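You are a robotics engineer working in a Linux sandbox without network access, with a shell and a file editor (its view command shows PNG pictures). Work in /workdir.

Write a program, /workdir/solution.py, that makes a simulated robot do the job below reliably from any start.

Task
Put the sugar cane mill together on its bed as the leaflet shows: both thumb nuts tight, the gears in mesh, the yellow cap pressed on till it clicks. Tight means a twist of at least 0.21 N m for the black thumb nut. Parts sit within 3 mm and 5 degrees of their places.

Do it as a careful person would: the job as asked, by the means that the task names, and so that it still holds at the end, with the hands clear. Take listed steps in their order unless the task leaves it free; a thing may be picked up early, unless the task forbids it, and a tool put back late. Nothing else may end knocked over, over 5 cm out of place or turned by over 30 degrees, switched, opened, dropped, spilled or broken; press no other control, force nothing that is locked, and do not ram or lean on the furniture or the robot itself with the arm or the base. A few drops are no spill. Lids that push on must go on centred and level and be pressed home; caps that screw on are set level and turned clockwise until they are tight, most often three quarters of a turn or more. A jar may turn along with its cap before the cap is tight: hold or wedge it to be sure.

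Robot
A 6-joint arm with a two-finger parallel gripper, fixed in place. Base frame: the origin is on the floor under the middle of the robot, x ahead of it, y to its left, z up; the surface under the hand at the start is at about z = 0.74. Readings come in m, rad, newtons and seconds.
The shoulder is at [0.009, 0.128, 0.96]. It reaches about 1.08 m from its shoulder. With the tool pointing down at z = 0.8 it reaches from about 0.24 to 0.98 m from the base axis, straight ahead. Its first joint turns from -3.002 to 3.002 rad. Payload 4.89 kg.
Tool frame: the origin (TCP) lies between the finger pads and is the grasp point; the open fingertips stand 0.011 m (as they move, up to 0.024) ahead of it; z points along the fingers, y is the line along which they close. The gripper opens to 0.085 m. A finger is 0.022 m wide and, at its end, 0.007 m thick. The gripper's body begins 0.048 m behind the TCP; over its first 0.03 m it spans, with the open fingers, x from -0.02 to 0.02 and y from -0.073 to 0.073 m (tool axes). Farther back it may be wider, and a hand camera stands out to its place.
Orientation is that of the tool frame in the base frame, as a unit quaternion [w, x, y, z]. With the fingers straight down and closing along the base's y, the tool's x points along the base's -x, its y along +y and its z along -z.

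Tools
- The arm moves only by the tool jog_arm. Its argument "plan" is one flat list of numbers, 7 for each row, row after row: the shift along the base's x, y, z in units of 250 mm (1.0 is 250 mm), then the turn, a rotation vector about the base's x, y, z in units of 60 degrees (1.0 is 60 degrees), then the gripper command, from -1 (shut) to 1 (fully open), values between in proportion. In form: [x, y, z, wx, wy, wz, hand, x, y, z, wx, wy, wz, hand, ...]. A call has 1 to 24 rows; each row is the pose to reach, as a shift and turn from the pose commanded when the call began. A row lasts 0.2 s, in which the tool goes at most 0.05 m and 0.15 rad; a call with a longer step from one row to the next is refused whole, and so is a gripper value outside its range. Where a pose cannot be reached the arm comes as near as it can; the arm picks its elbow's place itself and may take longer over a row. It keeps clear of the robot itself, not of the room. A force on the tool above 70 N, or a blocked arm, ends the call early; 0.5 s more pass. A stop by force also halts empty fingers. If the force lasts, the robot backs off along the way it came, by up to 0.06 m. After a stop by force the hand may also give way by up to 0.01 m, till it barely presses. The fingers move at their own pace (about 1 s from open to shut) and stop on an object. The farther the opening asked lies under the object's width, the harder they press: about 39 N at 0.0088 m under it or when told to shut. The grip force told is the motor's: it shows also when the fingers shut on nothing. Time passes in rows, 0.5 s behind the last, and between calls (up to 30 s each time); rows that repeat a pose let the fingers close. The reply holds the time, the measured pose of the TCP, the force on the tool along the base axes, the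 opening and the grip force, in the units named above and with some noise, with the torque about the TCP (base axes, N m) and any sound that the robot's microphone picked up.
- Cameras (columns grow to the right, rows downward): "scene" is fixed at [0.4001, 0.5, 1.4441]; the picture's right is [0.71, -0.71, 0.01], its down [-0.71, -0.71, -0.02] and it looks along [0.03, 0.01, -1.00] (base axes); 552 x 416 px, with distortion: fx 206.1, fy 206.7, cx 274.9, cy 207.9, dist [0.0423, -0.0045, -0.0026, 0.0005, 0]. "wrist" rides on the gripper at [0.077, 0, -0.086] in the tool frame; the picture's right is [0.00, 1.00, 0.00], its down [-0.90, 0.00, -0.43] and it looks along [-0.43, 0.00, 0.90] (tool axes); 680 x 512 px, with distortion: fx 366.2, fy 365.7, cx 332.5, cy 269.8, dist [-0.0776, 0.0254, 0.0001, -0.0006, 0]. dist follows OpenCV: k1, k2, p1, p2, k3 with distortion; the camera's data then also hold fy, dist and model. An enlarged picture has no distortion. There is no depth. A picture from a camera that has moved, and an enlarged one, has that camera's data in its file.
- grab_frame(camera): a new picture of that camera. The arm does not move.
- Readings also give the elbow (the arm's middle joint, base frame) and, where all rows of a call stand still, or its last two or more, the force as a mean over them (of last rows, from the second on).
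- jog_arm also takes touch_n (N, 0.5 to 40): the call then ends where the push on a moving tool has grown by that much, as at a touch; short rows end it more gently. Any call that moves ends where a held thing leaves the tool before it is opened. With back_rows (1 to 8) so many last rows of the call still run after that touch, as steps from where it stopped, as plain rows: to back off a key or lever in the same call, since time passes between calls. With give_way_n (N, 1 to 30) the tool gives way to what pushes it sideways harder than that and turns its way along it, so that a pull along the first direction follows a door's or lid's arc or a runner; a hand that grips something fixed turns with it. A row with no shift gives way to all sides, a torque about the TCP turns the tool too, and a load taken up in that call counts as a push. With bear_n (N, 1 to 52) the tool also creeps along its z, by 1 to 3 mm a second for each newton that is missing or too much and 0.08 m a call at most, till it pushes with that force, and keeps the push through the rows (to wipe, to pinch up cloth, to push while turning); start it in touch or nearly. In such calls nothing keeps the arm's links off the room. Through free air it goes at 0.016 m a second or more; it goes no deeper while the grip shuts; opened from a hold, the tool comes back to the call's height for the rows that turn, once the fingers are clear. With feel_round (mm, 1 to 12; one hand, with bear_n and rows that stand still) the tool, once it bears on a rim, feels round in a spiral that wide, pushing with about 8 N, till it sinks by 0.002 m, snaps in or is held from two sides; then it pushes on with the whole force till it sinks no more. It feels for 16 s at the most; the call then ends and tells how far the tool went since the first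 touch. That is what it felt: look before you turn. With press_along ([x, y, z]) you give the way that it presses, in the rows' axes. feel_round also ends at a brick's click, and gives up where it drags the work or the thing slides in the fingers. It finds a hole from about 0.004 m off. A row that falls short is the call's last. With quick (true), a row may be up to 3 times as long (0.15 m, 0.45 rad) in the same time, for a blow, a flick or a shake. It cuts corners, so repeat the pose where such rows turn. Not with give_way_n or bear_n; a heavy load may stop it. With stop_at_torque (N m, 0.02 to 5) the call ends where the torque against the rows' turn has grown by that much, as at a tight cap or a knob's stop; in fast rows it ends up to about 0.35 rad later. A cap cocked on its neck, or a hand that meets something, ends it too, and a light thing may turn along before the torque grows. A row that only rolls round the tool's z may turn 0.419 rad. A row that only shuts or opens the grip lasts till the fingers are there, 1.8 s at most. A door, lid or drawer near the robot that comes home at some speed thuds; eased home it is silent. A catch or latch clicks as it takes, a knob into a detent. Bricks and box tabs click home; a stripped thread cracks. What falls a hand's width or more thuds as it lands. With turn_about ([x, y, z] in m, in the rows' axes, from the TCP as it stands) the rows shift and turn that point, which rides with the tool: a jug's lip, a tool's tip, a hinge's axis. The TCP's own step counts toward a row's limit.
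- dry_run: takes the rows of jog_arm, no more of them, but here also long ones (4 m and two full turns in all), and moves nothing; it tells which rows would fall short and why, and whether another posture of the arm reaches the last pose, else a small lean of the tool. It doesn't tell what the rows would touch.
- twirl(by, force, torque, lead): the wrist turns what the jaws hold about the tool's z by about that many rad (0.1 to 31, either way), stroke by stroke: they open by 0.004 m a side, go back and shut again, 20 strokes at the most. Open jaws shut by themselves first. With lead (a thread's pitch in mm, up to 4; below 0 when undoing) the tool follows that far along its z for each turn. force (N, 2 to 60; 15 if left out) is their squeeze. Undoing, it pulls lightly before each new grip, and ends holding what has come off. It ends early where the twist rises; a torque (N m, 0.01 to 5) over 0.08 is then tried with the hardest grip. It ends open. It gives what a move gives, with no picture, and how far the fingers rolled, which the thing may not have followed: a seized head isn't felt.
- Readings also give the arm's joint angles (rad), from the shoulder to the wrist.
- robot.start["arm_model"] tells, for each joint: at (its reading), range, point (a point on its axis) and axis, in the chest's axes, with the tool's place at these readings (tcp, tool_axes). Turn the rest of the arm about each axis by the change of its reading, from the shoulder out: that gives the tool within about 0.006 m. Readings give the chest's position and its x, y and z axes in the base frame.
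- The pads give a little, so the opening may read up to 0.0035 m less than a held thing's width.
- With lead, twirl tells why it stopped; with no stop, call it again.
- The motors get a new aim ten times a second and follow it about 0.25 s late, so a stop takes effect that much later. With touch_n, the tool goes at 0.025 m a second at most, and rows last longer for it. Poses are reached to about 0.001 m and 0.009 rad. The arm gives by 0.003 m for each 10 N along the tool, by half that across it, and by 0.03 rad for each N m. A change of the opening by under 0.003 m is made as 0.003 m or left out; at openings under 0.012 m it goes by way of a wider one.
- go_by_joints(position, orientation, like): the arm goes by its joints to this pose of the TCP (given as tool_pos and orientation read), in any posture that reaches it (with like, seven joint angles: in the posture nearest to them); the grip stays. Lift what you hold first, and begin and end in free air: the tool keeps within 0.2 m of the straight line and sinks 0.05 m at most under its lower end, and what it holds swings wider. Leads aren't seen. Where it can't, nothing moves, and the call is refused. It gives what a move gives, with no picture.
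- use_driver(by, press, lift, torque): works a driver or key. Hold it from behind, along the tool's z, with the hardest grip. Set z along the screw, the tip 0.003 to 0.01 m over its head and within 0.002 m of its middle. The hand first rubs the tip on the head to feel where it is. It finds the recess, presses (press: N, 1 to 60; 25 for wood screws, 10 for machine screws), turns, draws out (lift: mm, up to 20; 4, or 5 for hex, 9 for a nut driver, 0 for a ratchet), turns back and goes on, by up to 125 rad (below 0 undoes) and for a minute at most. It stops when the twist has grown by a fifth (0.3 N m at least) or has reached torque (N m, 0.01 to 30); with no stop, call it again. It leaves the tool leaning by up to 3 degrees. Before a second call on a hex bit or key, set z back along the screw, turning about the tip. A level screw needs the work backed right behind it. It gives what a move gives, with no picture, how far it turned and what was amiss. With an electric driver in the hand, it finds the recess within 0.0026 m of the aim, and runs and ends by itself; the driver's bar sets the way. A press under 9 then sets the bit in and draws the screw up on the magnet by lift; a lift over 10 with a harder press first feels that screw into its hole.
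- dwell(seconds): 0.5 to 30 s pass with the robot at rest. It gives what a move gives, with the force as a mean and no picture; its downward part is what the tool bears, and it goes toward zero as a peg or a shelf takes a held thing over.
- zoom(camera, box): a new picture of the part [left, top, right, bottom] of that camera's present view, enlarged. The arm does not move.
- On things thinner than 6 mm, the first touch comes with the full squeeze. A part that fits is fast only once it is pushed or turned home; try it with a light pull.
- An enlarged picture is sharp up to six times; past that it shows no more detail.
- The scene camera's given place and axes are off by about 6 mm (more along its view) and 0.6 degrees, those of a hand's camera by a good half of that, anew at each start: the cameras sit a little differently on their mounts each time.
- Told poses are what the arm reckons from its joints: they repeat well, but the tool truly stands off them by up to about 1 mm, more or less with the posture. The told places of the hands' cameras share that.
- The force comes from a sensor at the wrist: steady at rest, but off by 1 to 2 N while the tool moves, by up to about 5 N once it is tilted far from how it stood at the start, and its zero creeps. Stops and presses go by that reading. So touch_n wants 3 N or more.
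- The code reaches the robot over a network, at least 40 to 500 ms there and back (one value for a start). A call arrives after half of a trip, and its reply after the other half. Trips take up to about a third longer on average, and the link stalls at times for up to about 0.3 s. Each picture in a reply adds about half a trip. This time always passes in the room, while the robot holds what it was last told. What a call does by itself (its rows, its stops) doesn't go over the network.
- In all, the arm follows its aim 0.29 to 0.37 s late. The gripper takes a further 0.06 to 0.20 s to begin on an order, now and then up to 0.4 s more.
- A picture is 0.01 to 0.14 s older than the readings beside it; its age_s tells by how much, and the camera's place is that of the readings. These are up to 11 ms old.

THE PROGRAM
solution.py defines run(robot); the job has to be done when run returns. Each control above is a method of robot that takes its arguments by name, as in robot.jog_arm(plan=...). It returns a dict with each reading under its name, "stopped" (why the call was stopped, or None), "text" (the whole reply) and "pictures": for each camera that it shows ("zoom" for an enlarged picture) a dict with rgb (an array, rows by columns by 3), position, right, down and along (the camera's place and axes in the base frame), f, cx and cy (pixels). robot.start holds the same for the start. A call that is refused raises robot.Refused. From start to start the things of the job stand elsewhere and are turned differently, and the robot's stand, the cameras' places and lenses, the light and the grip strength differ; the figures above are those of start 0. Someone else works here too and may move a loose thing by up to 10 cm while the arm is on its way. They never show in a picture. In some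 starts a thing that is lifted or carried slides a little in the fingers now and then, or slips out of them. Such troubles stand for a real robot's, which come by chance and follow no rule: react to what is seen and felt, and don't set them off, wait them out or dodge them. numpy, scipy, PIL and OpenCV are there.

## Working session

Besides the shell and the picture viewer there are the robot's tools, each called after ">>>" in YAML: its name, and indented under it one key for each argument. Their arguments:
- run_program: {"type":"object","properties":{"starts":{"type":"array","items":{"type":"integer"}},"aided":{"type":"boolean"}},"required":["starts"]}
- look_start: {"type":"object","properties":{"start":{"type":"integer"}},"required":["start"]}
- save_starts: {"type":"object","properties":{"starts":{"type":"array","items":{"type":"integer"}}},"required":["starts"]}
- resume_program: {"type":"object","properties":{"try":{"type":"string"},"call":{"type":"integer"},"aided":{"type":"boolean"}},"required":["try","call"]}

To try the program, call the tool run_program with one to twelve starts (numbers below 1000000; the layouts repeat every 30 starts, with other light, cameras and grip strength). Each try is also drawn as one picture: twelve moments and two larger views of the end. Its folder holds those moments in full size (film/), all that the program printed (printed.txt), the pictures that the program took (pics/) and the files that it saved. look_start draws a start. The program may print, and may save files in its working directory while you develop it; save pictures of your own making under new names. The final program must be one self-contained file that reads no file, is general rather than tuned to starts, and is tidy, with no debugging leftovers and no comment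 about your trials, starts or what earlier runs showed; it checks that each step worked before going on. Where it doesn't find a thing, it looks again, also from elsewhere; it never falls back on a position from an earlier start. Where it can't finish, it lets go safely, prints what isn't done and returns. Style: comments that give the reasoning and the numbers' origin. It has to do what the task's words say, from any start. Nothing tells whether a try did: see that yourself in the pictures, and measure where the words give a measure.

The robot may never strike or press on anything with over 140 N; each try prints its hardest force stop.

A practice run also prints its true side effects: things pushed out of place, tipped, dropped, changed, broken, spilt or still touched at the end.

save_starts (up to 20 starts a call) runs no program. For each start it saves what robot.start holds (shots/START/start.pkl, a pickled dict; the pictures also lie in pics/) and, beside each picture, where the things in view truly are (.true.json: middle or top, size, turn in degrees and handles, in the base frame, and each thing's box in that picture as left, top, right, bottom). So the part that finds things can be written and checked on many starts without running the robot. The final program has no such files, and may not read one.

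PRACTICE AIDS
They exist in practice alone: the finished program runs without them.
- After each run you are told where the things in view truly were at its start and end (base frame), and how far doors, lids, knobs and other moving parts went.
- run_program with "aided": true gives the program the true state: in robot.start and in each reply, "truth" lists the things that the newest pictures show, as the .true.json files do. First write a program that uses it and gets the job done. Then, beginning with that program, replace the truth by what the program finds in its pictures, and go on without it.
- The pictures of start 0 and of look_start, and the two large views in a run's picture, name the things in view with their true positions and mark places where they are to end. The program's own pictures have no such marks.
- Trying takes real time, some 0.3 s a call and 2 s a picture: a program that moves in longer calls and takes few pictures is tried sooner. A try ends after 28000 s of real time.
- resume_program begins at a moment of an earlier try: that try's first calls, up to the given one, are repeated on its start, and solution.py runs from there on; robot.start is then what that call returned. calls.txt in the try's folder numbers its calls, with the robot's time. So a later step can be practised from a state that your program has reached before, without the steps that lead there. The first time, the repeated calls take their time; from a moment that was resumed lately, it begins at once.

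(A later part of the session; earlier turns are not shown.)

```bash
cd /workdir && cat src/50_find.py src/60_scene.py
```

```text
# ---------------------------------------------------------------------------- finding things

def offsets_within(reach, step):
    """Level offsets on a square grid."""
    side = spaced(-reach, reach, step)
    return np.array([(x, y, 0) for x in side for y in side])


def in_the_way(view, point, reach, things):
    """The things that come within `reach` of the line of sight to a point."""
    line = point + spaced(0, 1, 0.04)[:, None] * (view.pose[:3, 3] - point)
    return [thing for thing in things if thing.distance(line).min() < reach + 0.01]


def search(views, shape, poses, offsets=np.zeros((1, 3)), things=(), blur=1.5):
    """The best agreement among some poses, each tried at all the offsets, and its pose."""
    blockers = [in_the_way(view, carry(poses[0], shape.middle), shape.size, things) for view in views]
    best = (-1.0, poses[0])
    for pose in poses:
        edges = [view.edges(shape, pose, others, spacing=6) for view, others in zip(views, blockers)]
        scores = sum(len(e) * view.agreement(e, pose, offsets, blur) for view, e in zip(views, edges))
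        # A handful of samples can agree by chance, so eight that agree with nothing are added.
        scores = scores / (sum(map(len, edges)) + 8)
        if scores.max() > best[0]:
            best = (scores.max(), shift(*offsets[scores.argmax()]) @ pose)
    return best


def fit(views, shape, pose, spread, pivot, things=(), widths=(3, 2, 1.2, 0.8)):
    """Refine a pose; `spread` tells how free it is along and about the axes of `pivot`."""
    def moved(six):
        return pivot @ twist(six) @ inverse(pivot) @ pose
    middle = carry(pose, shape.middle)
    sightings = [(view, view.edges(shape, pose, in_the_way(view, middle, shape.size, things), spacing=3),
                  lambda six, back=inverse(view.pose): back @ moved(six)) for view in views]
    return moved(fit_edges(sightings, spread, widths))


def settle(views, kind, poses, things, reach):
    """The agreement and pose of a part that rests within `reach` of one of some poses."""
    core, middle = carry(poses[0], kind.core), carry(poses[0], kind.shape.middle)
    views = [view for view in views if view.inside(view.pixels(np.array([core, middle]))).any()]
    if not views:
        return 0.0, poses[0]
    step = max(1.5 * min(view.pixel_size(core) for view in views), reach / 12)
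    pose = search(views, kind.shape, poses, offsets_within(reach, step), things)[1]
    # What stands flat is level and at its support's height. What lies on its side may be propped
    # up, and how a roller has rolled about its own axis hardly shows.
    if lean(pose[:3, 2]) < 8 * DEG:
        spread = [3 * MM, 3 * MM, 0.2 * MM, 0.002, 0.002, 0.08 if kind.period else 1e-4]
    else:
        spread = [3 * MM, 3 * MM, 3 * MM, 0.08, 0.08, 0.08 if kind in (GEAR, CRANK, PLATE) else 1e-4]
    pose = fit(views, kind.shape, pose, spread, pose @ shift(*kind.shape.middle), things)
    return search(views, kind.shape, [pose], things=things, blur=1.0)[0], pose


class Paint:
    """What some views show of one colour, leaving out the pixels that known things account for."""

    def __init__(self, views, colour, white, things, within):
        # Heights are kept as depths under 2 m, so that the zeros beyond a picture's edge hide everything.
        self.layers = [(view, np.dstack([cv2.GaussianBlur(view.paint(colour, white).astype(np.float32), (0, 0), 1.5),
                                         2 - view.heights(things, colour, within)])) for view in views]

    def share(self, places, marks):
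        """For marks set off from each place, the share of their sightings that shows the colour."""
        sums = np.zeros((len(places), 2))
        for view, layer in self.layers:
            near = np.flatnonzero(view.inside(view.pixels(places + marks.mean(0))))
            if len(near):
                points = places[near, None] + marks
                seen = sample(layer, view.pixels(points))
                free = points[..., 2] > 2 - seen[..., 1]
                sums[near] += np.c_[(seen[..., 0] * free).mean(1), free.mean(1)]
        return sums[:, 0] / (sums[:, 1] + 0.25)


def candidates(paint, kind, cue, rest, region):
    """Places, best first, where a part at one tilt shows its colour: poses to start from and turns to try."""
    marks, flat = carry(rest, cue.marks), lean(rest[:3, 2]) < 8 * DEG
    middle = marks.mean(0)
    spread = np.linalg.norm((marks - middle)[:, :2], axis=1).max()
    # Places are those of the marks' middle, and the part turns about that.
    rest, marks = shift(*-middle * (1, 1, 0)) @ rest, marks - middle * (1, 1, 0)
    places = region[paint.share(region, offsets_within(min(spread, 15 * MM), 7 * MM) + middle * UP) > 0.1]
    if len(places) == 0:
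        return
    fine = min(15 * DEG, 3 * MM / np.linalg.norm(carry(rest, kind.shape.corners)[:, :2], axis=1).max())
    # Colour shows how a long thing is turned, though hardly which end is which.
    if spread > 26 * MM:
        step = min(15 * DEG, 6 * MM / spread)
        yaws, flips, tries = np.arange(0, 2 * np.pi, step), (0, np.pi), spaced(-step, step, min(step / 3, fine))
    else:
        places = (places[:, None] + offsets_within(1 * MM, 2 * MM)).reshape(-1, 3)
        yaws, flips, tries = [0.0], [0.0], np.arange(0, (kind.period if flat else 2 * np.pi) + 1e-6, fine)
    shares = np.array([paint.share(places, carry(turn(z=yaw), marks)) for yaw in yaws])
    if len(cue.bare):
        shares -= 0.5 * paint.share(places, carry(rest, cue.bare))
    best = shares.max(0)
    for _ in range(30):
        k = best.argmax()
        if best[k] < 0.4:
            return
        yaw = yaws[shares[:, k].argmax()]
        yield [[shift(*places[k]) @ turn(z=yaw + flip + more) @ rest for more in tries] for flip in flips]
        best[np.linalg.norm(places - places[k], axis=1) < np.clip(spread, 10 * MM, 25 * MM)] = 0


def green_patches(view, height):
    """Poses of the green areas that are as broad as the bed, the largest first."""
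    step = 4 * MM
    xs = spaced(-1.2, 1.2, step)
    grid = np.stack([*np.meshgrid(xs, xs), np.full((len(xs), len(xs)), height)], -1)
    pixels = view.pixels(grid)
    red, green, blue = np.moveaxis(sample(view.rgb, pixels).astype(float), 2, 0)
    # The bed's paint is far greener than the wall's, even under glare.
    mask = (green > 1.17 * red + 2) & (green > 1.08 * blue + 2) & (np.linalg.norm(grid[..., :2], axis=2) < 1.1)
    mask = cv2.morphologyEx(mask.astype(np.uint8), cv2.MORPH_CLOSE, np.ones((5, 5)))
    mask = cv2.morphologyEx(mask, cv2.MORPH_OPEN, cv2.getStructuringElement(cv2.MORPH_ELLIPSE, (19, 19)))
    count, labels = cv2.connectedComponents(mask)
    patches = []
    for label in range(1, count):
        points = grid[labels == label]
        area = len(points) * step ** 2
        if 0.015 < area < 0.08:
            long_side = np.linalg.eigh(np.cov(points[:, :2].T))[1][:, 1]
            patches.append((abs(np.log(area / 0.035)), shift(*points.mean(0)) @ turn(z=heading(long_side))))
    return [pose for _, pose in sorted(patches, key=first)]


def calibrate(views, finger_view, bed):
    """The camera's error on its mount and the bed's pose, from views all round the bed's holes.

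    Turning about the vertical cannot show the camera's height on the tool; the fingers do.
    """
    side = spaced(-9 * MM, 9 * MM, 0.6 * MM)
    offsets = np.array(list(itertools.product(side, side, side[::3]))) @ finger_view.pose[:3, :3].T
    score, seen_tool = -1.0, finger_view.tool
    for offsets, blur in ((offsets, 2.5), (offsets / 6, 1.0)):
        scores = finger_view.agreement(FINGER_EDGES[::3], seen_tool, offsets, blur)
        score, seen_tool = scores.max(), shift(*offsets[scores.argmax()]) @ seen_tool
    found = [search([view], BED, [bed @ turn(z=yaw * DEG) for yaw in (-1, 0, 1)], offsets_within(0.02, 1 * MM))
             for view in views]
    if score < 0.3 or sum(score > 0.45 for score, _ in found) < 3:
        raise Setback("the bed's holes or the fingers were not seen well enough")

    def bed_of(unknowns):
        return bed @ shift(*unknowns[6:9]) @ turn(z=unknowns[9])

    # Each sighting: a view, edges, where they seem to be, and where they are by the unknowns.
    sightings = [(view, view.edges(BED_HOLES, pose, spacing=4), pose, bed_of)
                 for view, (score, pose) in zip(views, found) if score > 0.45]
    sightings.append((finger_view, FINGER_EDGES, seen_tool, lambda _: finger_view.tool))
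    spread = np.array([3 * MM] * 3 + [0.006] * 3 + [0.01, 0.01, 0.01, 0.03])

    def misses(unknowns):
        pixels = [view.project(carry(inverse(view.told @ twist(unknowns)) @ pose_of(unknowns), edges[::20, :3]))
                  - view.pixels(carry(seen, edges[::20, :3])) for view, edges, seen, pose_of in sightings]
        return np.r_[np.vstack(pixels).ravel() / 3, unknowns / spread]

    rough = least_squares(misses, np.zeros(10), x_scale=spread).x
    unknowns = rough + fit_edges(
        [(view, edges, lambda more, told=view.told, pose_of=pose_of:
          inverse(told @ twist(rough + more)) @ pose_of(rough + more)) for view, edges, _, pose_of in sightings],
        spread, (4, 3, 2, 1.5, 1, 0.7))
    return twist(unknowns), bed_of(unknowns)


# ---------------------------------------------------------------------------- the work place

# Edge agreement: true parts reach 0.5 to 0.9 (fine teeth from afar 0.45), bare table stays under 0.35.
SURE, LIKELY, CHANCE = 0.62, 0.42, 0.35
PLAIN = (RACK, PLATE, GEAR)       # nothing else has their colour and size


class Scene:
    """What is known to stand on the table."""

    def __init__(self, bed):
        self.bed = Thing(BED, bed)
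        self.level = bed[2, 3] - FLOOR_HEIGHT
        self.table = Thing(Shape(plain_boxes=[np.r_[TABLE_XS, TABLE_YS, -0.02, -0.01] / MM]), raised(bed, -FLOOR_HEIGHT))
        self.leaflet = None
        self.loose, self.fitted = [], []
        self.doubtful = []          # found, but not yet seen from near by
        self.mistaken = []          # found, but not there when seen from near by
        self.failed = []            # tool poses at which a grasp did not work
        self.white = np.ones(3, np.float32)

    def things(self, but=None):
        every = [self.bed, self.leaflet, *self.fitted, *self.loose]
        return [thing for thing in every if thing is not None and thing is not but]

    def grid(self, step, xs=TABLE_XS, ys=TABLE_YS, inset=0.012):
        """Places in a rectangle of the bed's axes but not under the leaflet, at height zero."""
        xs, ys = (spaced(low + inset, high - inset, step) for low, high in (xs, ys))
        places = carry(self.bed.pose, np.stack(np.meshgrid(xs, ys, -FLOOR_HEIGHT), -1).reshape(-1, 3))
        if self.leaflet:
            x, y, _ = carry(inverse(self.leaflet.pose), places).T
            places = places[(np.abs(x) > 0.215) | (y < 0)]
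        return places * (1, 1, 0)

    def supports(self, fallen):
        """Places where parts may rest: on the table, and after a fall on top of the things there too."""
        tops = [thing.skin[thing.distance(thing.skin + 2 * MM * UP) > 1.9 * MM]
                for thing in self.things(self.leaflet) if fallen]
        return np.vstack([self.grid(4 * MM) + self.level * UP, *tops])

    def missing(self, kind):
        return kind.count - sum(part.kind is kind for part in self.loose + self.fitted)

    def forget(self, part):
        self.loose.remove(part)
        if part in self.doubtful:
            self.doubtful.remove(part)
            self.mistaken.append(part)

    def find_backdrop(self, views):
        """Take the table's colour, and find the leaflet that stands behind the bed."""
        places = (self.grid(0.01) + self.level * UP)[:, None]
        colours = np.vstack([sample(view.rgb, view.pixels(places))[view.inside(view.pixels(places))] for view in views])
        # Bare table is most of what is seen and lighter than nearly all the rest.
        self.white = np.median(colours[colours.sum(1) > np.percentile(colours.sum(1), 40)], axis=0).astype(np.float32)
        poses = [self.bed.pose @ shift(0, 0.2, -FLOOR_HEIGHT) @ turn(z=yaw) @ turn(x=LEAFLET_SLOPE)
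                 for yaw in np.arange(-15, 16, 1.5) * DEG]
        score, pose = search(views, LEAFLET, poses, offsets_within(0.13, 4 * MM), [self.bed], blur=2.5)
        if score > 0.3:
            pose = fit(views, LEAFLET, pose, [4 * MM, 4 * MM, 1e-4, 1e-4, 1e-4, 0.03], shift(*pose[:3, 3]), [self.bed])
            self.leaflet = Thing(LEAFLET, pose)

    def find_parts(self, views, fallen=False):
        """Add the missing parts that these views show, the plainest sightings first."""
        found = {}
        for threshold, kind in itertools.product((SURE, LIKELY, CHANCE), KINDS):
            # Each part that is added explains more of the pictures, so the search for the rest is renewed.
            key = kind, len(self.loose)
            if key not in found:
                found[key] = self.sightings(views, kind, fallen)
            self.accept(found[key], CHANCE if kind in PLAIN else threshold, fallen)

    def sightings(self, views, kind, fallen):
        """Agreements and poses at which a missing part of this kind may be."""
        found, sure, things = [], [], self.things()
        if not self.missing(kind):
            return found
        region = self.supports(fallen)
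        for cue in kind.cues[:1 + fallen]:
            # The floor and the walls share the parts' colours. A pillar's top may be seen against them all the same.
            paint = Paint(views, cue.colour, self.white, things, None if cue is PILLAR.cues[0] else self.table)
            for tilt in itertools.takewhile(lambda _: len(sure) < self.missing(kind), cue.tilts):
                # A first guess from colour alone may be 6 mm out.
                guesses = (guess for guess in candidates(paint, kind, cue, kind.resting(tilt), region)
                           if not all(self.clash(kind.at(poses[len(poses) // 2]), things + sure, 6 * MM) for poses in guess))
                for guess in itertools.islice(guesses, kind.count + 4):
                    score, pose = max((settle(views, kind, poses, things, 6 * MM) for poses in guess), key=first)
                    part = kind.at(pose)
                    DEBUG(kind.name, np.linalg.norm(tilt), score, pose)
                    if abs(part.skin[:, 2].min() - kind.at(guess[0][0]).skin[:, 2].min()) < (4 + 4 * fallen) * MM:
                        found.append((score - 0.03 * tilt.any(), part))
                        # Unless parts have fallen, a sure sighting needs no second explanation.
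                        sure += [part] * bool(score > SURE and not fallen)
        return found

    def accept(self, sightings, threshold, fallen):
        for score, part in sorted(sightings, key=first, reverse=True):
            kind = part.kind
            refuted = any(other.kind is kind and apart(other.pose, part.pose) < 6 * MM for other in self.mistaken)
            if score > threshold and self.missing(kind) and not refuted and not self.clash(part, self.things()):
                part.score = score
                self.loose.append(part)
                if score < 0.7 and kind not in PLAIN or fallen:
                    self.doubtful.append(part)

    def confirm(self, part, views, reach=4 * MM):
        """Refine a loose part's pose; whether it is there."""
        score, pose = settle(views, part.kind, [part.pose], self.things(part), reach)
        DEBUG("confirm " + part.kind.name, 0, score, inverse(part.pose) @ pose)
        there = score > (LIKELY if upright(part.pose) else CHANCE)
        if there:
            part.pose = pose
        return there

    def in_full_view(self, part, view):
        """Whether most of a part's edges are in a picture, with nothing known in front of them."""
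        eye = view.pose[:3, 3]
        every = part.shape.edges(carry(inverse(part.pose), eye), 5 * view.pixel_size(part.middle))
        blockers = in_the_way(view, part.middle, part.shape.size, self.things(part))
        return len(view.edges(part.shape, part.pose, blockers)) > 0.75 * len(every)

    @staticmethod
    def clash(part, things, depth=3 * MM):
        """Whether a supposed part would reach into a thing by more than the pictures can be wrong."""
        centres = carry(part.pose, [cloud.mean(0) for cloud in part.shape.clouds])
        return any(min(thing.distance(part.skin).min(), part.distance(thing.skin).min()) < -depth
                   or thing.distance(centres).min() < 3 * MM - depth for thing in things
                   if np.linalg.norm(thing.middle - part.middle) < thing.shape.size + part.shape.size)


def DEBUG(*a):
    pass
```

```bash
cd /workdir && cat src/70_plan.py
```

```text
# ---------------------------------------------------------------------------- room to move

TIGHT = 1.5 * MM      # the least room that the pictures and the arm are good for
ROOMY = 6 * MM        # more room than this earns a grasp no further credit
STEEPEST = 66 * DEG   # a flatter hand would bring the wrist down to the table
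NO_ROOM = -1.0


class Room:
    """Measures how near the hand, or what it holds, comes to the table and the things on it."""

    def __init__(self, arm, things, level):
        self.arm, self.things, self.level = arm, things, level
        self.points = np.vstack([thing.skin for thing in things])

    def gap(self, shape, pose, most=ROOMY):
        """The distance from a shape to the nearest thing, or `most` if that is less."""
        corners = carry(pose, shape.corners)
        near = self.points[((self.points > corners.min(0) - most) & (self.points < corners.max(0) + most)).all(1)]
        near = carry(inverse(pose), near)
        near = near[((near > shape.corners.min(0) - most) & (near < shape.corners.max(0) + most)).all(1)]
        return min(most, shape.distance(near).min()) if len(near) else most

    def along(self, shape, poses):
        """The least gap over some poses; the search ends at the first that overlaps."""
        least = ROOMY
        for pose in poses:
            least = min(least, self.gap(shape, pose))
            if least < 0:
                break
        return least

    def overhead(self, shape, pose):
        """The least gap as a shape rises straight up from a pose."""
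        return self.along(shape, (raised(pose, z * MM) for z in (4, 9, 16, 25, 37, 52, 70, 92, 120)))

    def above_table(self, shape, pose):
        return carry(pose, shape.corners)[:, 2].min() - self.level

    def reaches(self, pose):
        """Whether the arm can take this pose with its wrist housings (6 cm in radius) clear."""
        joints = self.arm.solve(pose)
        if joints is None:
            return False
        housings = self.arm.forward(joints)[2][3:5]
        return housings[:, 2].min() > self.level + 0.08 and all(
            thing.distance(housings).min() > 0.075 for thing in self.things)

    def for_hand(self, tool, opening, back):
        """The least gap as the hand comes in along its fingers from `back` away, and as it rises."""
        hand, hover = hand_shape(round(opening, 4)), tool @ shift(z=-back)
        heights = carry(tool, hand.corners)[:, 2] - self.level
        # Only the fingers' ends may come near the table.
        if heights.min() < 1 * MM or heights[hand.corners[:, 2] < -0.025].min() < 8 * MM:
            return NO_ROOM
        gap = self.gap(hand, tool)
        if gap < 0 or not (self.reaches(tool) and self.reaches(raised(hover, 0.03))):
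            return NO_ROOM
        gap = min(gap, self.overhead(hand, tool))
        if lean(tool[:3, 2]) > 3 * DEG and gap > 0:
            way_in = (tool @ shift(z=-depth) for depth in spaced(0, back, 0.015)[1:])
            gap = min(gap, self.along(hand, way_in), self.overhead(hand, hover))
        return gap

    def higher(self, pose):
        """A pose 12 mm up, and drawn in if the arm would not reach it otherwise; or None."""
        inwards = -self.arm.outwards(pose) / np.linalg.norm(self.arm.outwards(pose))
        poses = (shift(*inwards * length * MM) @ raised(pose, 12 * MM) for length in (0, 3, 6, 9))
        return next((pose for pose in poses if self.arm.solve(pose) is not None), None)

    def route(self, end, load, margin):
        """Up, across and down to `end`, no higher than `load` (shapes at poses in the tool) needs; or None."""
        def crowded(pose, margin):
            return any(min(self.gap(shape, pose @ held, margin), self.above_table(shape, pose @ held)) < margin
                       for shape, held in load)

        climbs = [[self.arm.pose], [end]]
        while max(map(len, climbs)) < 32:
            way = self.arm.way_to(climbs[0][-1], climbs[1][-1], self.arm.joints, speed=0.1)
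            blocked = next((k for k, pose in enumerate(way) if crowded(pose, margin)), None)
            if blocked is None:
                blocked = next((k for k in range(1, len(way) - 1, 3) if not self.reaches(way[k])), None)
            if blocked is None:
                # Of a climb's plumb stretch only the ends matter.
                up, down = ([pose for pose, above in zip(climb, climb[1:]) if (above - pose)[:2, 3].any()] + climb[-1:]
                            for climb in climbs)
                return [pose for pose in up + down[::-1] if pose is not self.arm.pose and pose is not end] + [end]
            # Raise the end that is nearer to the obstacle, or the lower one if it is midway.
            share = blocked / (len(way) - 1)
            for k in sorted((0, 1), key=lambda k: abs(k - share) + 5 * climbs[k][-1][2, 3] * (0.15 < share < 0.85)):
                pose = self.higher(climbs[k][-1])
                if pose is not None and not ((pose - climbs[k][0])[:2, 3].any() and crowded(pose, TIGHT)):
                    climbs[k].append(pose)
                    break
            else:
                break
        return None


class Grasp:
    """A pinch whose fingertips reach `depth` past a point of the part, and `aside` of it (millimetres)."""

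    def __init__(self, kind, point, width, yaw, pitch=0.0, depth=0, aside=0, cost=0.0, lifts=True):
        self.kind, self.width, self.cost, self.lifts = kind, width * MM, cost, lifts
        self.tip = fingertip(self.width)
        self.rest = np.eye(4)       # how the part is to be put down
        self.tool = shift(*np.multiply(point, MM)) @ hand_down(yaw, pitch) @ shift(aside * MM, 0, depth * MM - self.tip)

    @cached_property
    def skin(self):
        """The part's skin in the tool's axes."""
        return carry(inverse(self.tool), self.kind.shape.skin)

    @cached_property
    def back(self):
        """How far the hand has to draw back for its tips to be 15 mm clear of the part."""
        x, y, z = self.skin.T
        return self.tip - z[(np.abs(x) < 0.015) & (np.abs(y) < self.width / 2 + 0.015)].min() + 0.015

    def fouls(self):
        """Whether the opened hand would meet the part itself."""
        hand = hand_shape(round(self.width + 7 * MM, 4))
        return any(hand.distance(self.skin + (0, 0, z)).min() < 2 * MM for z in (0, 0.01, 0.025))


def fitting_grasps(kind):
    """Grasps from straight above, with the fingertips just clear of what the part is fitted on."""
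    if kind is PLATE:
        return [Grasp(kind, (x, 0, 1.8), 44, yaw, cost=abs(x) / 6) for x in (0, -12, 12) for yaw in (0, np.pi)]
    if kind is CRANK:
        return [Grasp(kind, (x, 0, 3), 16, yaw, cost=(x - 27) / 6) for x in (27, 38) for yaw in (0, np.pi)]
    if kind in (KING, SIDE):
        return [Grasp(kind, (0, 0, 89), 8.4, k * np.pi / 2) for k in range(4)]
    # A pillar is held high, so that its stud stays below the knuckles.
    low = {STRAINER: 13.5, BUSH: 13.5, PILLAR: 53, NUT: 3, GEAR: 12, CAP: 2}[kind]
    return [Grasp(kind, (0, 0, low), kind.holds[0][3], k * 15 * DEG) for k in range(24)]


def handling_grasps(part, rest):
    """All grasps, the cheapest first, that can take a part as it lies and put it down in the pose `rest`.

    Turning a part over takes a hand that leans one way to pick it up and the other way to put it down.
    """
    kind, options = part.kind, []
    for x, low, high, width in kind.holds:
        yaws = (0, np.pi) if kind is PLATE or width == 16 else np.arange(24) * 15 * DEG
        for z, yaw, pitch in itertools.product({np.clip(kind.shape.middle[2] / MM, low, high), high}, yaws,
                                               np.arange(-180, 180, 10) * DEG):
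            axes = hand_down(yaw, pitch)
            rests = [rest] if upright(rest) else [rest @ turn(z=roll - yaw) for roll in (0, np.pi)]
            poses = [part.pose, min(rests, key=lambda pose: (pose @ axes)[2, 2])]
            leans = np.arccos(np.clip([-(pose @ axes)[2, 2] for pose in poses], -1, 1))
            closing = (part.pose @ axes)[:3, 1]
            if leans.max() < STEEPEST and abs(closing[2]) < np.sin(32 * DEG):
                # Weight that hangs beside the line between the pads twists the part round in them.
                lever = (part.middle - carry(part.pose, np.array([x, 0, z]) * MM)) * (1, 1, 0) / MM
                beside = np.linalg.norm(np.cross(lever, closing))
                cost = ((leans / (35 * DEG)) ** 2).sum() + 6 * abs(closing[2]) + beside / 10 + abs(lever @ closing) / 20
                options.append((cost, (x, low, high, width), z, yaw, pitch, poses, beside < 26))
    for cost, (x, low, high, width), z, yaw, pitch, poses, lifts in sorted(options, key=first):
        # A leaning finger gets a low part only with its lower corner, so that corner may be put nearer the middle.
        aside = 6 * np.sign((part.pose @ hand_down(yaw, pitch))[2, 0]) if pitch else 0
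        for depth, aside in itertools.product((16, 12, 9, 7, 5, 3, 1, -1, -3), sorted({0, aside}, key=abs)):
            grasp = Grasp(kind, (x, 0, z), width, yaw, pitch, depth, aside, cost, lifts)
            tips = carry(grasp.tool, [(a, b, grasp.tip) for a in (-0.011, 0.011)
                                      for b in (-grasp.width / 2 - 0.013, grasp.width / 2 + 0.013)])
            across, _, ahead = carry(inverse(grasp.tool), [(x * MM, 0, h * MM) for h in range(low, high + 1)]).T
            on_pad = ((np.abs(across) < 0.01) & (ahead < grasp.tip - 1 * MM) & (ahead > grasp.tip - 0.035)).sum()
            if on_pad >= min(0.45 * (high - low), 10) and all(
                    carry(pose, tips)[:, 2].min() > carry(pose, kind.shape.corners)[:, 2].min() + 2 * MM
                    for pose in poses) and not grasp.fouls():
                grasp.rest = poses[1]
                yield grasp
                break


def hooks():
    """Ways to set the shut fingers' lower corner behind the plate, to draw it in when it lies too far off to pinch."""
    for pitch, side in itertools.product(np.array([10, 20, 30, 40]) * DEG, (1, -1)):
        point = (0, side * (26 + 8 * np.tan(pitch)), 2.5)
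        yield Grasp(PLATE, point, 0, side * np.pi / 2, -pitch, aside=-11, cost=pitch / (10 * DEG), lifts=False)


class Plan:
    """How to take a part: the grasp, the opening for it, a slide that frees the part, and where it goes."""

    def __init__(self, part, grasp, opening=None, slide=np.zeros(3), worth=0.0):
        self.part, self.grasp, self.slide, self.worth = part, grasp, slide, worth
        self.opening, self.goal = opening or grasp.width + 7 * MM, None


class Planner:
    """Finds ways to take one loose part and to put it somewhere."""

    def __init__(self, arm, scene, part, least=TIGHT):
        self.arm, self.scene, self.part, self.least = arm, scene, part, least
        self.room = Room(arm, scene.things(part), scene.level)

    @cached_property
    def slides(self):
        """Level shifts, the best first, after which the part can rise: it may lie partly under the bed."""
        shape, pose = self.part.shape, self.part.pose
        if self.room.overhead(shape, pose) > 1 * MM:
            return [np.zeros(3)]
        least, found = min(self.room.gap(shape, pose), 1 * MM) - 0.6 * MM, []
        for angle in np.arange(24) * 15 * DEG:
            way, clear = np.array([np.cos(angle), np.sin(angle), 0]), []
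            for length in np.arange(1, 36) * 5 * MM:
                moved = shift(*way * length) @ pose
                if len(clear) == 5 or self.room.gap(shape, moved) < least:
                    break
                if self.room.overhead(shape, moved) > 2 * MM:
                    clear.append(length)
            if clear:
                found.append((clear[0] - 0.02 * len(clear), way * clear[-1]))
        return [slide for _, slide in sorted(found, key=first)]

    @cached_property
    def drags(self):
        """Level shifts, the best first, that bring a part in from beyond the reach of an upright hand."""
        out, found = self.arm.outwards(shift(*self.part.middle)), []
        for angle in heading(-out) + np.arange(-5, 6) * 12 * DEG if np.linalg.norm(out) > 0.85 else ():
            ways = spaced(0.01, 0.16, 0.01)[:, None] * (np.cos(angle), np.sin(angle), 0)
            clear = list(itertools.takewhile(
                lambda way: self.room.gap(self.part.shape, shift(*way) @ self.part.pose) == ROOMY, ways))
            if len(clear) > 3:
                found.append((np.linalg.norm(out + clear[-2]), clear[-2]))
        return [drag for _, drag in sorted(found, key=first)]

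    def pick(self, grasp):
        """The plan to take the part with this grasp, or None."""
        tool = self.part.pose @ grasp.tool
        opening = grasp.width + 7 * MM
        gap = self.room.for_hand(tool, opening, grasp.back)
        if gap < self.least:
            return None
        if gap == ROOMY and self.room.for_hand(tool, opening + 5 * MM, grasp.back) == ROOMY:
            opening += 5 * MM
        slides = self.slides if grasp.lifts else [slide for slide in self.slides if slide.any()] or self.drags
        for slide in slides:
            length = np.linalg.norm(slide)
            # A hook can only pull straight back.
            if grasp.width == 0 and np.cos(heading(slide) - heading(tool[:3, 0])) < np.cos(15 * DEG):
                continue
            way = [shift(*slide * share) @ tool for share in spaced(0, 1, 0.008 / max(length, 1e-9))[1:]]
            if length == 0 or min(self.room.along(hand_shape(round(opening, 4)), way),
                                  self.room.for_hand(way[-1], opening, grasp.back)) >= self.least:
                failures = sum(apart(tool, other) < 8 * MM and np.linalg.norm(turn_between(tool, other)) < 25 * DEG
                               for other in self.scene.failed)
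                return Plan(self.part, grasp, opening, slide, gap / MM - grasp.cost - length / 0.1 - 3 * failures)
        return None

    def best(self, grasps, goal_for):
        """The best plan among grasps, given cheapest first, for which `goal_for` finds a pose to go to."""
        best = None
        for grasp in grasps if self.slides else ():
            if best and best.worth > ROOMY / MM - grasp.cost - 0.2 - np.linalg.norm(best.slide) / 0.1:
                break
            plan = self.pick(grasp)
            if plan and (best is None or plan.worth > best.worth):
                plan.goal = goal_for(plan)
                best = best if plan.goal is None else plan
        return best

    def fitting(self, place):
        """The plan to carry the part straight to its place, or None."""
        if not upright(self.part.pose):
            return None
        grasps = fitting_grasps(self.part.kind)
        for grasp in grasps:
            grasp.cost += 0.3 * askew(self.part.pose @ grasp.tool)
        return self.best(sorted(grasps, key=lambda grasp: grasp.cost),
                         lambda plan: place.turned_for(self.room, plan.grasp))

    @cached_property
    def spots(self):
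        """Some bare places on the table, near the part and within easy reach."""
        places = self.scene.grid(0.025, inset=0.09)
        reach = np.linalg.norm(places[:, :2] - self.arm.foot[:2], axis=1)
        places = places[(reach > 0.5) & (reach < 0.82)]
        free = cKDTree(self.room.points[:, :2]).query(places[:, :2])[0] - self.part.shape.size
        worth = np.minimum(free, 0.06) - 0.06 * np.linalg.norm(places[:, :2] - self.part.middle[:2], axis=1)
        spots = []
        for place in places[np.argsort(-worth)]:
            if len(spots) < 5 and all(np.linalg.norm(place - spot) > 0.08 for spot in spots):
                spots.append(place)
        return spots

    def parking(self, grasp, tool):
        """A pose at a bare spot for the part, with the tool at `tool` in its axes; a lying one points at the robot."""
        shape = self.part.shape
        rest = shift(*-carry(grasp.rest, shape.middle) * (1, 1, 0)) @ grasp.rest
        rest = raised(rest, self.scene.level - carry(rest, shape.corners)[:, 2].min())
        for spot in self.spots:
            yaws = np.arange(12) * 30 * DEG if upright(rest) else heading(-spot) + np.array([0, 0.4, -0.4])
            poses = [shift(*spot) @ turn(z=yaw) @ rest for yaw in yaws]
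            for pose in sorted(poses, key=lambda pose: askew(pose @ tool)):
                if self.room.gap(shape, pose, 0.022) == 0.022 and self.room.for_hand(
                        pose @ tool, grasp.width + 0.012, grasp.back) == ROOMY:
                    return pose
        return None

    def staging(self):
        """The plan to stand the part up at a bare spot; failing that, to make that possible."""
        def goal_for(plan):
            return self.parking(plan.grasp, plan.grasp.tool) if plan.grasp.lifts else shift(*plan.slide) @ part.pose

        part = self.part
        tilts = (0,) if upright(part.pose) or part.kind in (PLATE, CRANK) else (0, np.pi / 2)
        choices = [handling_grasps(part, part.kind.resting((0, tilt, 0), self.scene.level)) for tilt in tilts]
        plans = (self.best(grasps, goal_for) for grasps in choices + [hooks()] * (part.kind is PLATE))
        return next(filter(None, plans), None)


def askew(tool):
    """How far a tool is turned from the arm's easiest posture, with the camera looking outwards."""
    return abs(wrap(heading(tool[:3, 1]) - np.pi / 2 - heading(tool[:3, 3])))


class Place:
    """Where one part belongs, and how far its step has come."""

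    def __init__(self, bed, kind, seat, yaw, mouth):
        self.kind, self.mouth = kind, mouth * MM
        self.pose = bed @ shift(*np.multiply(seat, MM)) @ turn(z=yaw * DEG)
        self.tried = self.done = False
        self.fastened = kind not in (NUT, CAP)

    def room_at(self, room, tool, grasp):
        """The gap that the hand has here. Its tips are meant to end just above the seat, so that is not counted."""
        return room.for_hand(raised(tool, 4.5 * MM), grasp.width + 6 * MM, self.mouth + 0.015)

    def turned_for(self, room, grasp):
        """Of the part's equal poses here, the one that leaves the hand most room, or None."""
        poses = [self.pose @ turn(z=yaw) for yaw in np.arange(0, 6.28, self.kind.period or 15 * DEG)]
        best, worth = None, TIGHT / MM - 1
        for cost, pose in sorted(((0.3 * askew(pose @ grasp.tool), pose) for pose in poses), key=first):
            if worth > ROOMY / MM - cost - 0.5:
                break
            gap = self.room_at(room, pose @ grasp.tool, grasp)
            if gap > TIGHT and gap / MM - cost > worth:
                best, worth = pose, gap / MM - cost
        return best
```

```bash
cd /workdir && cat src/80_look.py
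```

```text
# ---------------------------------------------------------------------------- looking round

# Changes to a wanted view, the smallest first: their cost, turn, pitch and the factor on its distance.
VIEW_CHANGES = sorted((abs(yaw) + 3 * abs(pitch) + 4 * (factor - 1), yaw, pitch, factor) for yaw, pitch, factor
                      in itertools.product(np.arange(-5, 6) * 0.5, np.arange(-5, 4) * 0.15, (1, 1.25)))


def aimed(point, distance, yaw, pitch):
    """The tool's pose that puts a point in the middle of the camera's view, at this distance."""
    axes = hand_down(yaw, pitch)
    camera = axes @ MOUNT
    return shift(*(point - camera[:3, 3] - distance * camera[:3, 2])) @ axes


class Lookout:
    """Takes the hand about the table, and keeps the scene up to date with what its camera sees."""

    def __init__(self, arm):
        self.arm, self.scene = arm, None
        self.bearings = itertools.cycle((0.8, -0.8, 1.6, -1.6, 0.0))
        self.bearing = 0.0          # of the next looks, from straight outwards; it changes after a setback
        self.surveys = 0

    def room(self):
        return Room(self.arm, self.scene.things(), self.scene.level)

    def travel(self, end, load=()):
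        """Go to a pose over whatever is in the way. A load is kept low, where a slip does least harm."""
        hand = (hand_shape(round(self.arm.opening, 3)), np.eye(4))
        for margin in (0.012, 0.006) if load else (0.03, 0.01):
            route = self.room().route(end, [hand, *load], margin)
            if route:
                return self.arm.move(*route)
        raise Setback("no clear way was found")

    def look(self, point, distance, span, yaw=0.0, pitch=0.0, part=None):
        """A picture of a point, from as near to the view asked for as leaves `part` in sight and the hand room."""
        room, least, best = self.room(), np.inf, None
        for cost, more_yaw, more_pitch, factor in VIEW_CHANGES:
            pose = aimed(point, distance * factor, heading(point) + yaw + more_yaw, pitch + more_pitch)
            if cost < least and room.gap(hand_shape(FULL_OPENING), pose, 0.03) == 0.03 and room.reaches(pose):
                if part:
                    points, eye = part.skin[::20], (pose @ MOUNT)[:3, 3]
                    cost += 5 * np.any([thing.hides(points, eye, 0) for thing in self.scene.things(part)], 0).mean()
                if cost < least:
                    least, best = cost, pose
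        if best is None:
            raise Setback("no place to look from was found")
        if np.abs(best - self.arm.pose).max() > 0.01:
            self.travel(best)
        if self.arm.opening < FULL_OPENING - 3 * MM:
            self.arm.set_opening(FULL_OPENING)
        return self.arm.picture(point, span)

    def bed_guesses(self):
        """Places to look for the bed: green areas in the scene camera's picture, then all round the robot."""
        picture = self.arm.robot.grab_frame(camera="scene")["pictures"]["scene"]
        yield from (pose[:3, 3] for pose in green_patches(View(picture), TABLE_NOMINAL + FLOOR_HEIGHT))
        for angle in heading(self.arm.pose[:3, 3]) + np.array([0, 0.6, 1.2, -0.6, -1.2]):
            yield np.array([0.68 * np.cos(angle), 0.68 * np.sin(angle), TABLE_NOMINAL + FLOOR_HEIGHT])

    def find_bed(self):
        """The bed's pose to a few millimetres. The hand keeps above anything that could stand on the table."""
        for point in self.bed_guesses():
            poses = (aimed(point, 0.45, heading(point), pitch) for pitch in (0.1, 0, -0.2, 0.3))
            pose = next((pose for pose in poses if self.arm.solve(pose) is not None), None)
            if pose is not None:
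                self.arm.move(pose)
                view = self.arm.picture(point, 0.6)
                for patch in green_patches(view, point[2]):
                    # The spout faces the robot, and the middle hole lies 17.5 mm behind the tray's middle.
                    guess = patch @ turn(z=np.pi * (patch[:3, 1] @ point < 0)) @ shift(y=17.5 * MM)
                    score, bed = search([view], BED, [guess @ turn(z=yaw * DEG) for yaw in range(-8, 9)],
                                        offsets_within(0.03, 2 * MM))
                    if score > 0.4:
                        return bed
        raise Setback("the bed was not seen")

    def set_up(self):
        """Find the bed, calibrate the camera on it and find the parts."""
        arm = self.arm
        arm.mount_error = np.eye(4)
        self.scene = Scene(self.find_bed())
        bed = self.scene.bed.pose
        middle = carry(bed, (0, -0.015, 0))
        back = heading(bed[:3, 1]) - heading(middle) + 0.2 * self.bearing
        views = [self.look(middle, 0.3, 0.25, back + yaw) for yaw in (0, 1.5, 2.6, -2.6, -1.5)]
        views.append(self.look(middle, 0.36, 0.25, back, -0.4))
        arm.mount_error, bed = calibrate(views, arm.picture(carry(arm.pose, (0.011, 0, -0.005)), 0.125), bed)
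        self.scene = Scene(bed)
        self.take_stock()

    def survey(self):
        """Overlapping pictures of the whole table, aimed differently each time."""
        bed, views, odd = self.scene.bed.pose, [], self.surveys % 2
        xs = (-0.52, -0.28, 0, 0.28, 0.52) if odd else (-0.45, -0.15, 0.15, 0.45)
        for x, y in [(x, -0.13 - 0.04 * odd) for x in xs] + [(x, 0.12) for x in xs[::-1]]:
            point = carry(bed, (x, y, -FLOOR_HEIGHT))
            yaw = heading(bed[:3, 1]) - 0.6 * x - heading(point) + 0.3 * odd + 0.3 * self.bearing
            views.append(self.look(point, 0.46, 0.62, yaw, 0.3 if odd else 0.15))
        self.surveys += 1
        self.scene.find_backdrop(views)
        self.scene.mistaken.clear()
        return views

    def take_stock(self, near=None, fallen=False):
        """Look for the missing parts: round the point where one was lost, if any, then twice all over the table."""
        scene = self.scene
        for sweep in range(near is None, 3):
            if sweep == 0:
                near = near * (1, 1, 0) + scene.level * UP
                views = [self.look(near, 0.38, 0.5, self.bearing + yaw, 0.15) for yaw in (0, 1.3, -1.3)]
            else:
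                views = self.survey()
            # A false sighting may have stood in the way of a true one, so each refusal earns another search.
            for _ in range(3):
                scene.find_parts(views, fallen or sweep == 2)
                if all([self.check(part) for part in scene.doubtful[:]]):
                    break
            if not any(map(scene.missing, KINDS)):
                return

    def check(self, part):
        """Measure a loose part from near by, from two sides if need be; if it is not there, forget it."""
        scene, views, flat = self.scene, [], lean(part.pose[:3, 2]) < 8 * DEG
        for yaw in (0, 1.4):
            views.append(self.look(part.middle, 0.28, 0.07 + 2.4 * part.shape.size, self.bearing + yaw, part=part))
            # One view cannot tell how high a part that lies or leans is propped up.
            if (flat or len(views) == 2) and scene.confirm(part, views[-1:] if flat else views, 0.012):
                if part in scene.doubtful:
                    scene.doubtful.remove(part)
                return True
        scene.forget(part)
        return False

    def inspect(self, part):
        """Measure a part and what stands round it, any of which may have been moved; whether it is there."""
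        scene = self.scene
        view = self.look(part.middle, 0.28, 0.36, self.bearing, part=part)
        gone = [other for other in scene.loose
                if other is not part and scene.in_full_view(other, view) and not scene.confirm(other, [view])]
        for other in gone + [part]:
            if not self.check(other):
                self.take_stock(other.middle)
        if part in scene.loose and part.kind in SQUARES and upright(part.pose):
            shape, step = SQUARES[part.kind]
            view = self.arm.picture(carry(part.pose, shape.middle), 0.05)
            poses = [part.pose @ turn(z=yaw) for yaw in np.arange(0, 89 * DEG, step)]
            score, pose = search([view], shape, poses, offsets_within(0.8 * MM, 0.4 * MM), blur=2.5)
            DEBUG("square", 0, score, inverse(part.pose) @ pose)
            part.pose = frame(pose[:3, :3], part.pose[:3, 3])
        return part in scene.loose

    def on_place(self, place, view):
        """The part that a picture shows on a place or above it on its shaft, or None."""
        kind, things = place.kind, self.scene.things()
        yaws = {KING: (0, 22, 45, 67), SIDE: (0, 22, 45, 67), GEAR: range(-15, 15, 3), CRANK: range(-12, 13)}
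        poses = [place.pose @ turn(z=yaw * DEG) for yaw in yaws.get(kind, (0,))]
        offsets = offsets_within(0.5 * MM, 0.5 * MM) + spaced(-1 * MM, place.mouth, 0.5 * MM)[:, None, None] * UP
        pose = search([view], kind.shape, poses, offsets.reshape(-1, 3), things, blur=2.5)[1]
        pose = fit([view], kind.shape, pose, [0.3 * MM, 0.3 * MM, 1 * MM, 0.003, 0.003, 0.03 if kind.period else 1e-4],
                   pose @ shift(*kind.shape.middle), things, (3, 2, 1))
        score = search([view], kind.shape, [pose], things=things)[0]
        DEBUG("on_place " + kind.name, 0, score, inverse(place.pose) @ pose)
        return kind.at(pose) if score > LIKELY else None
```

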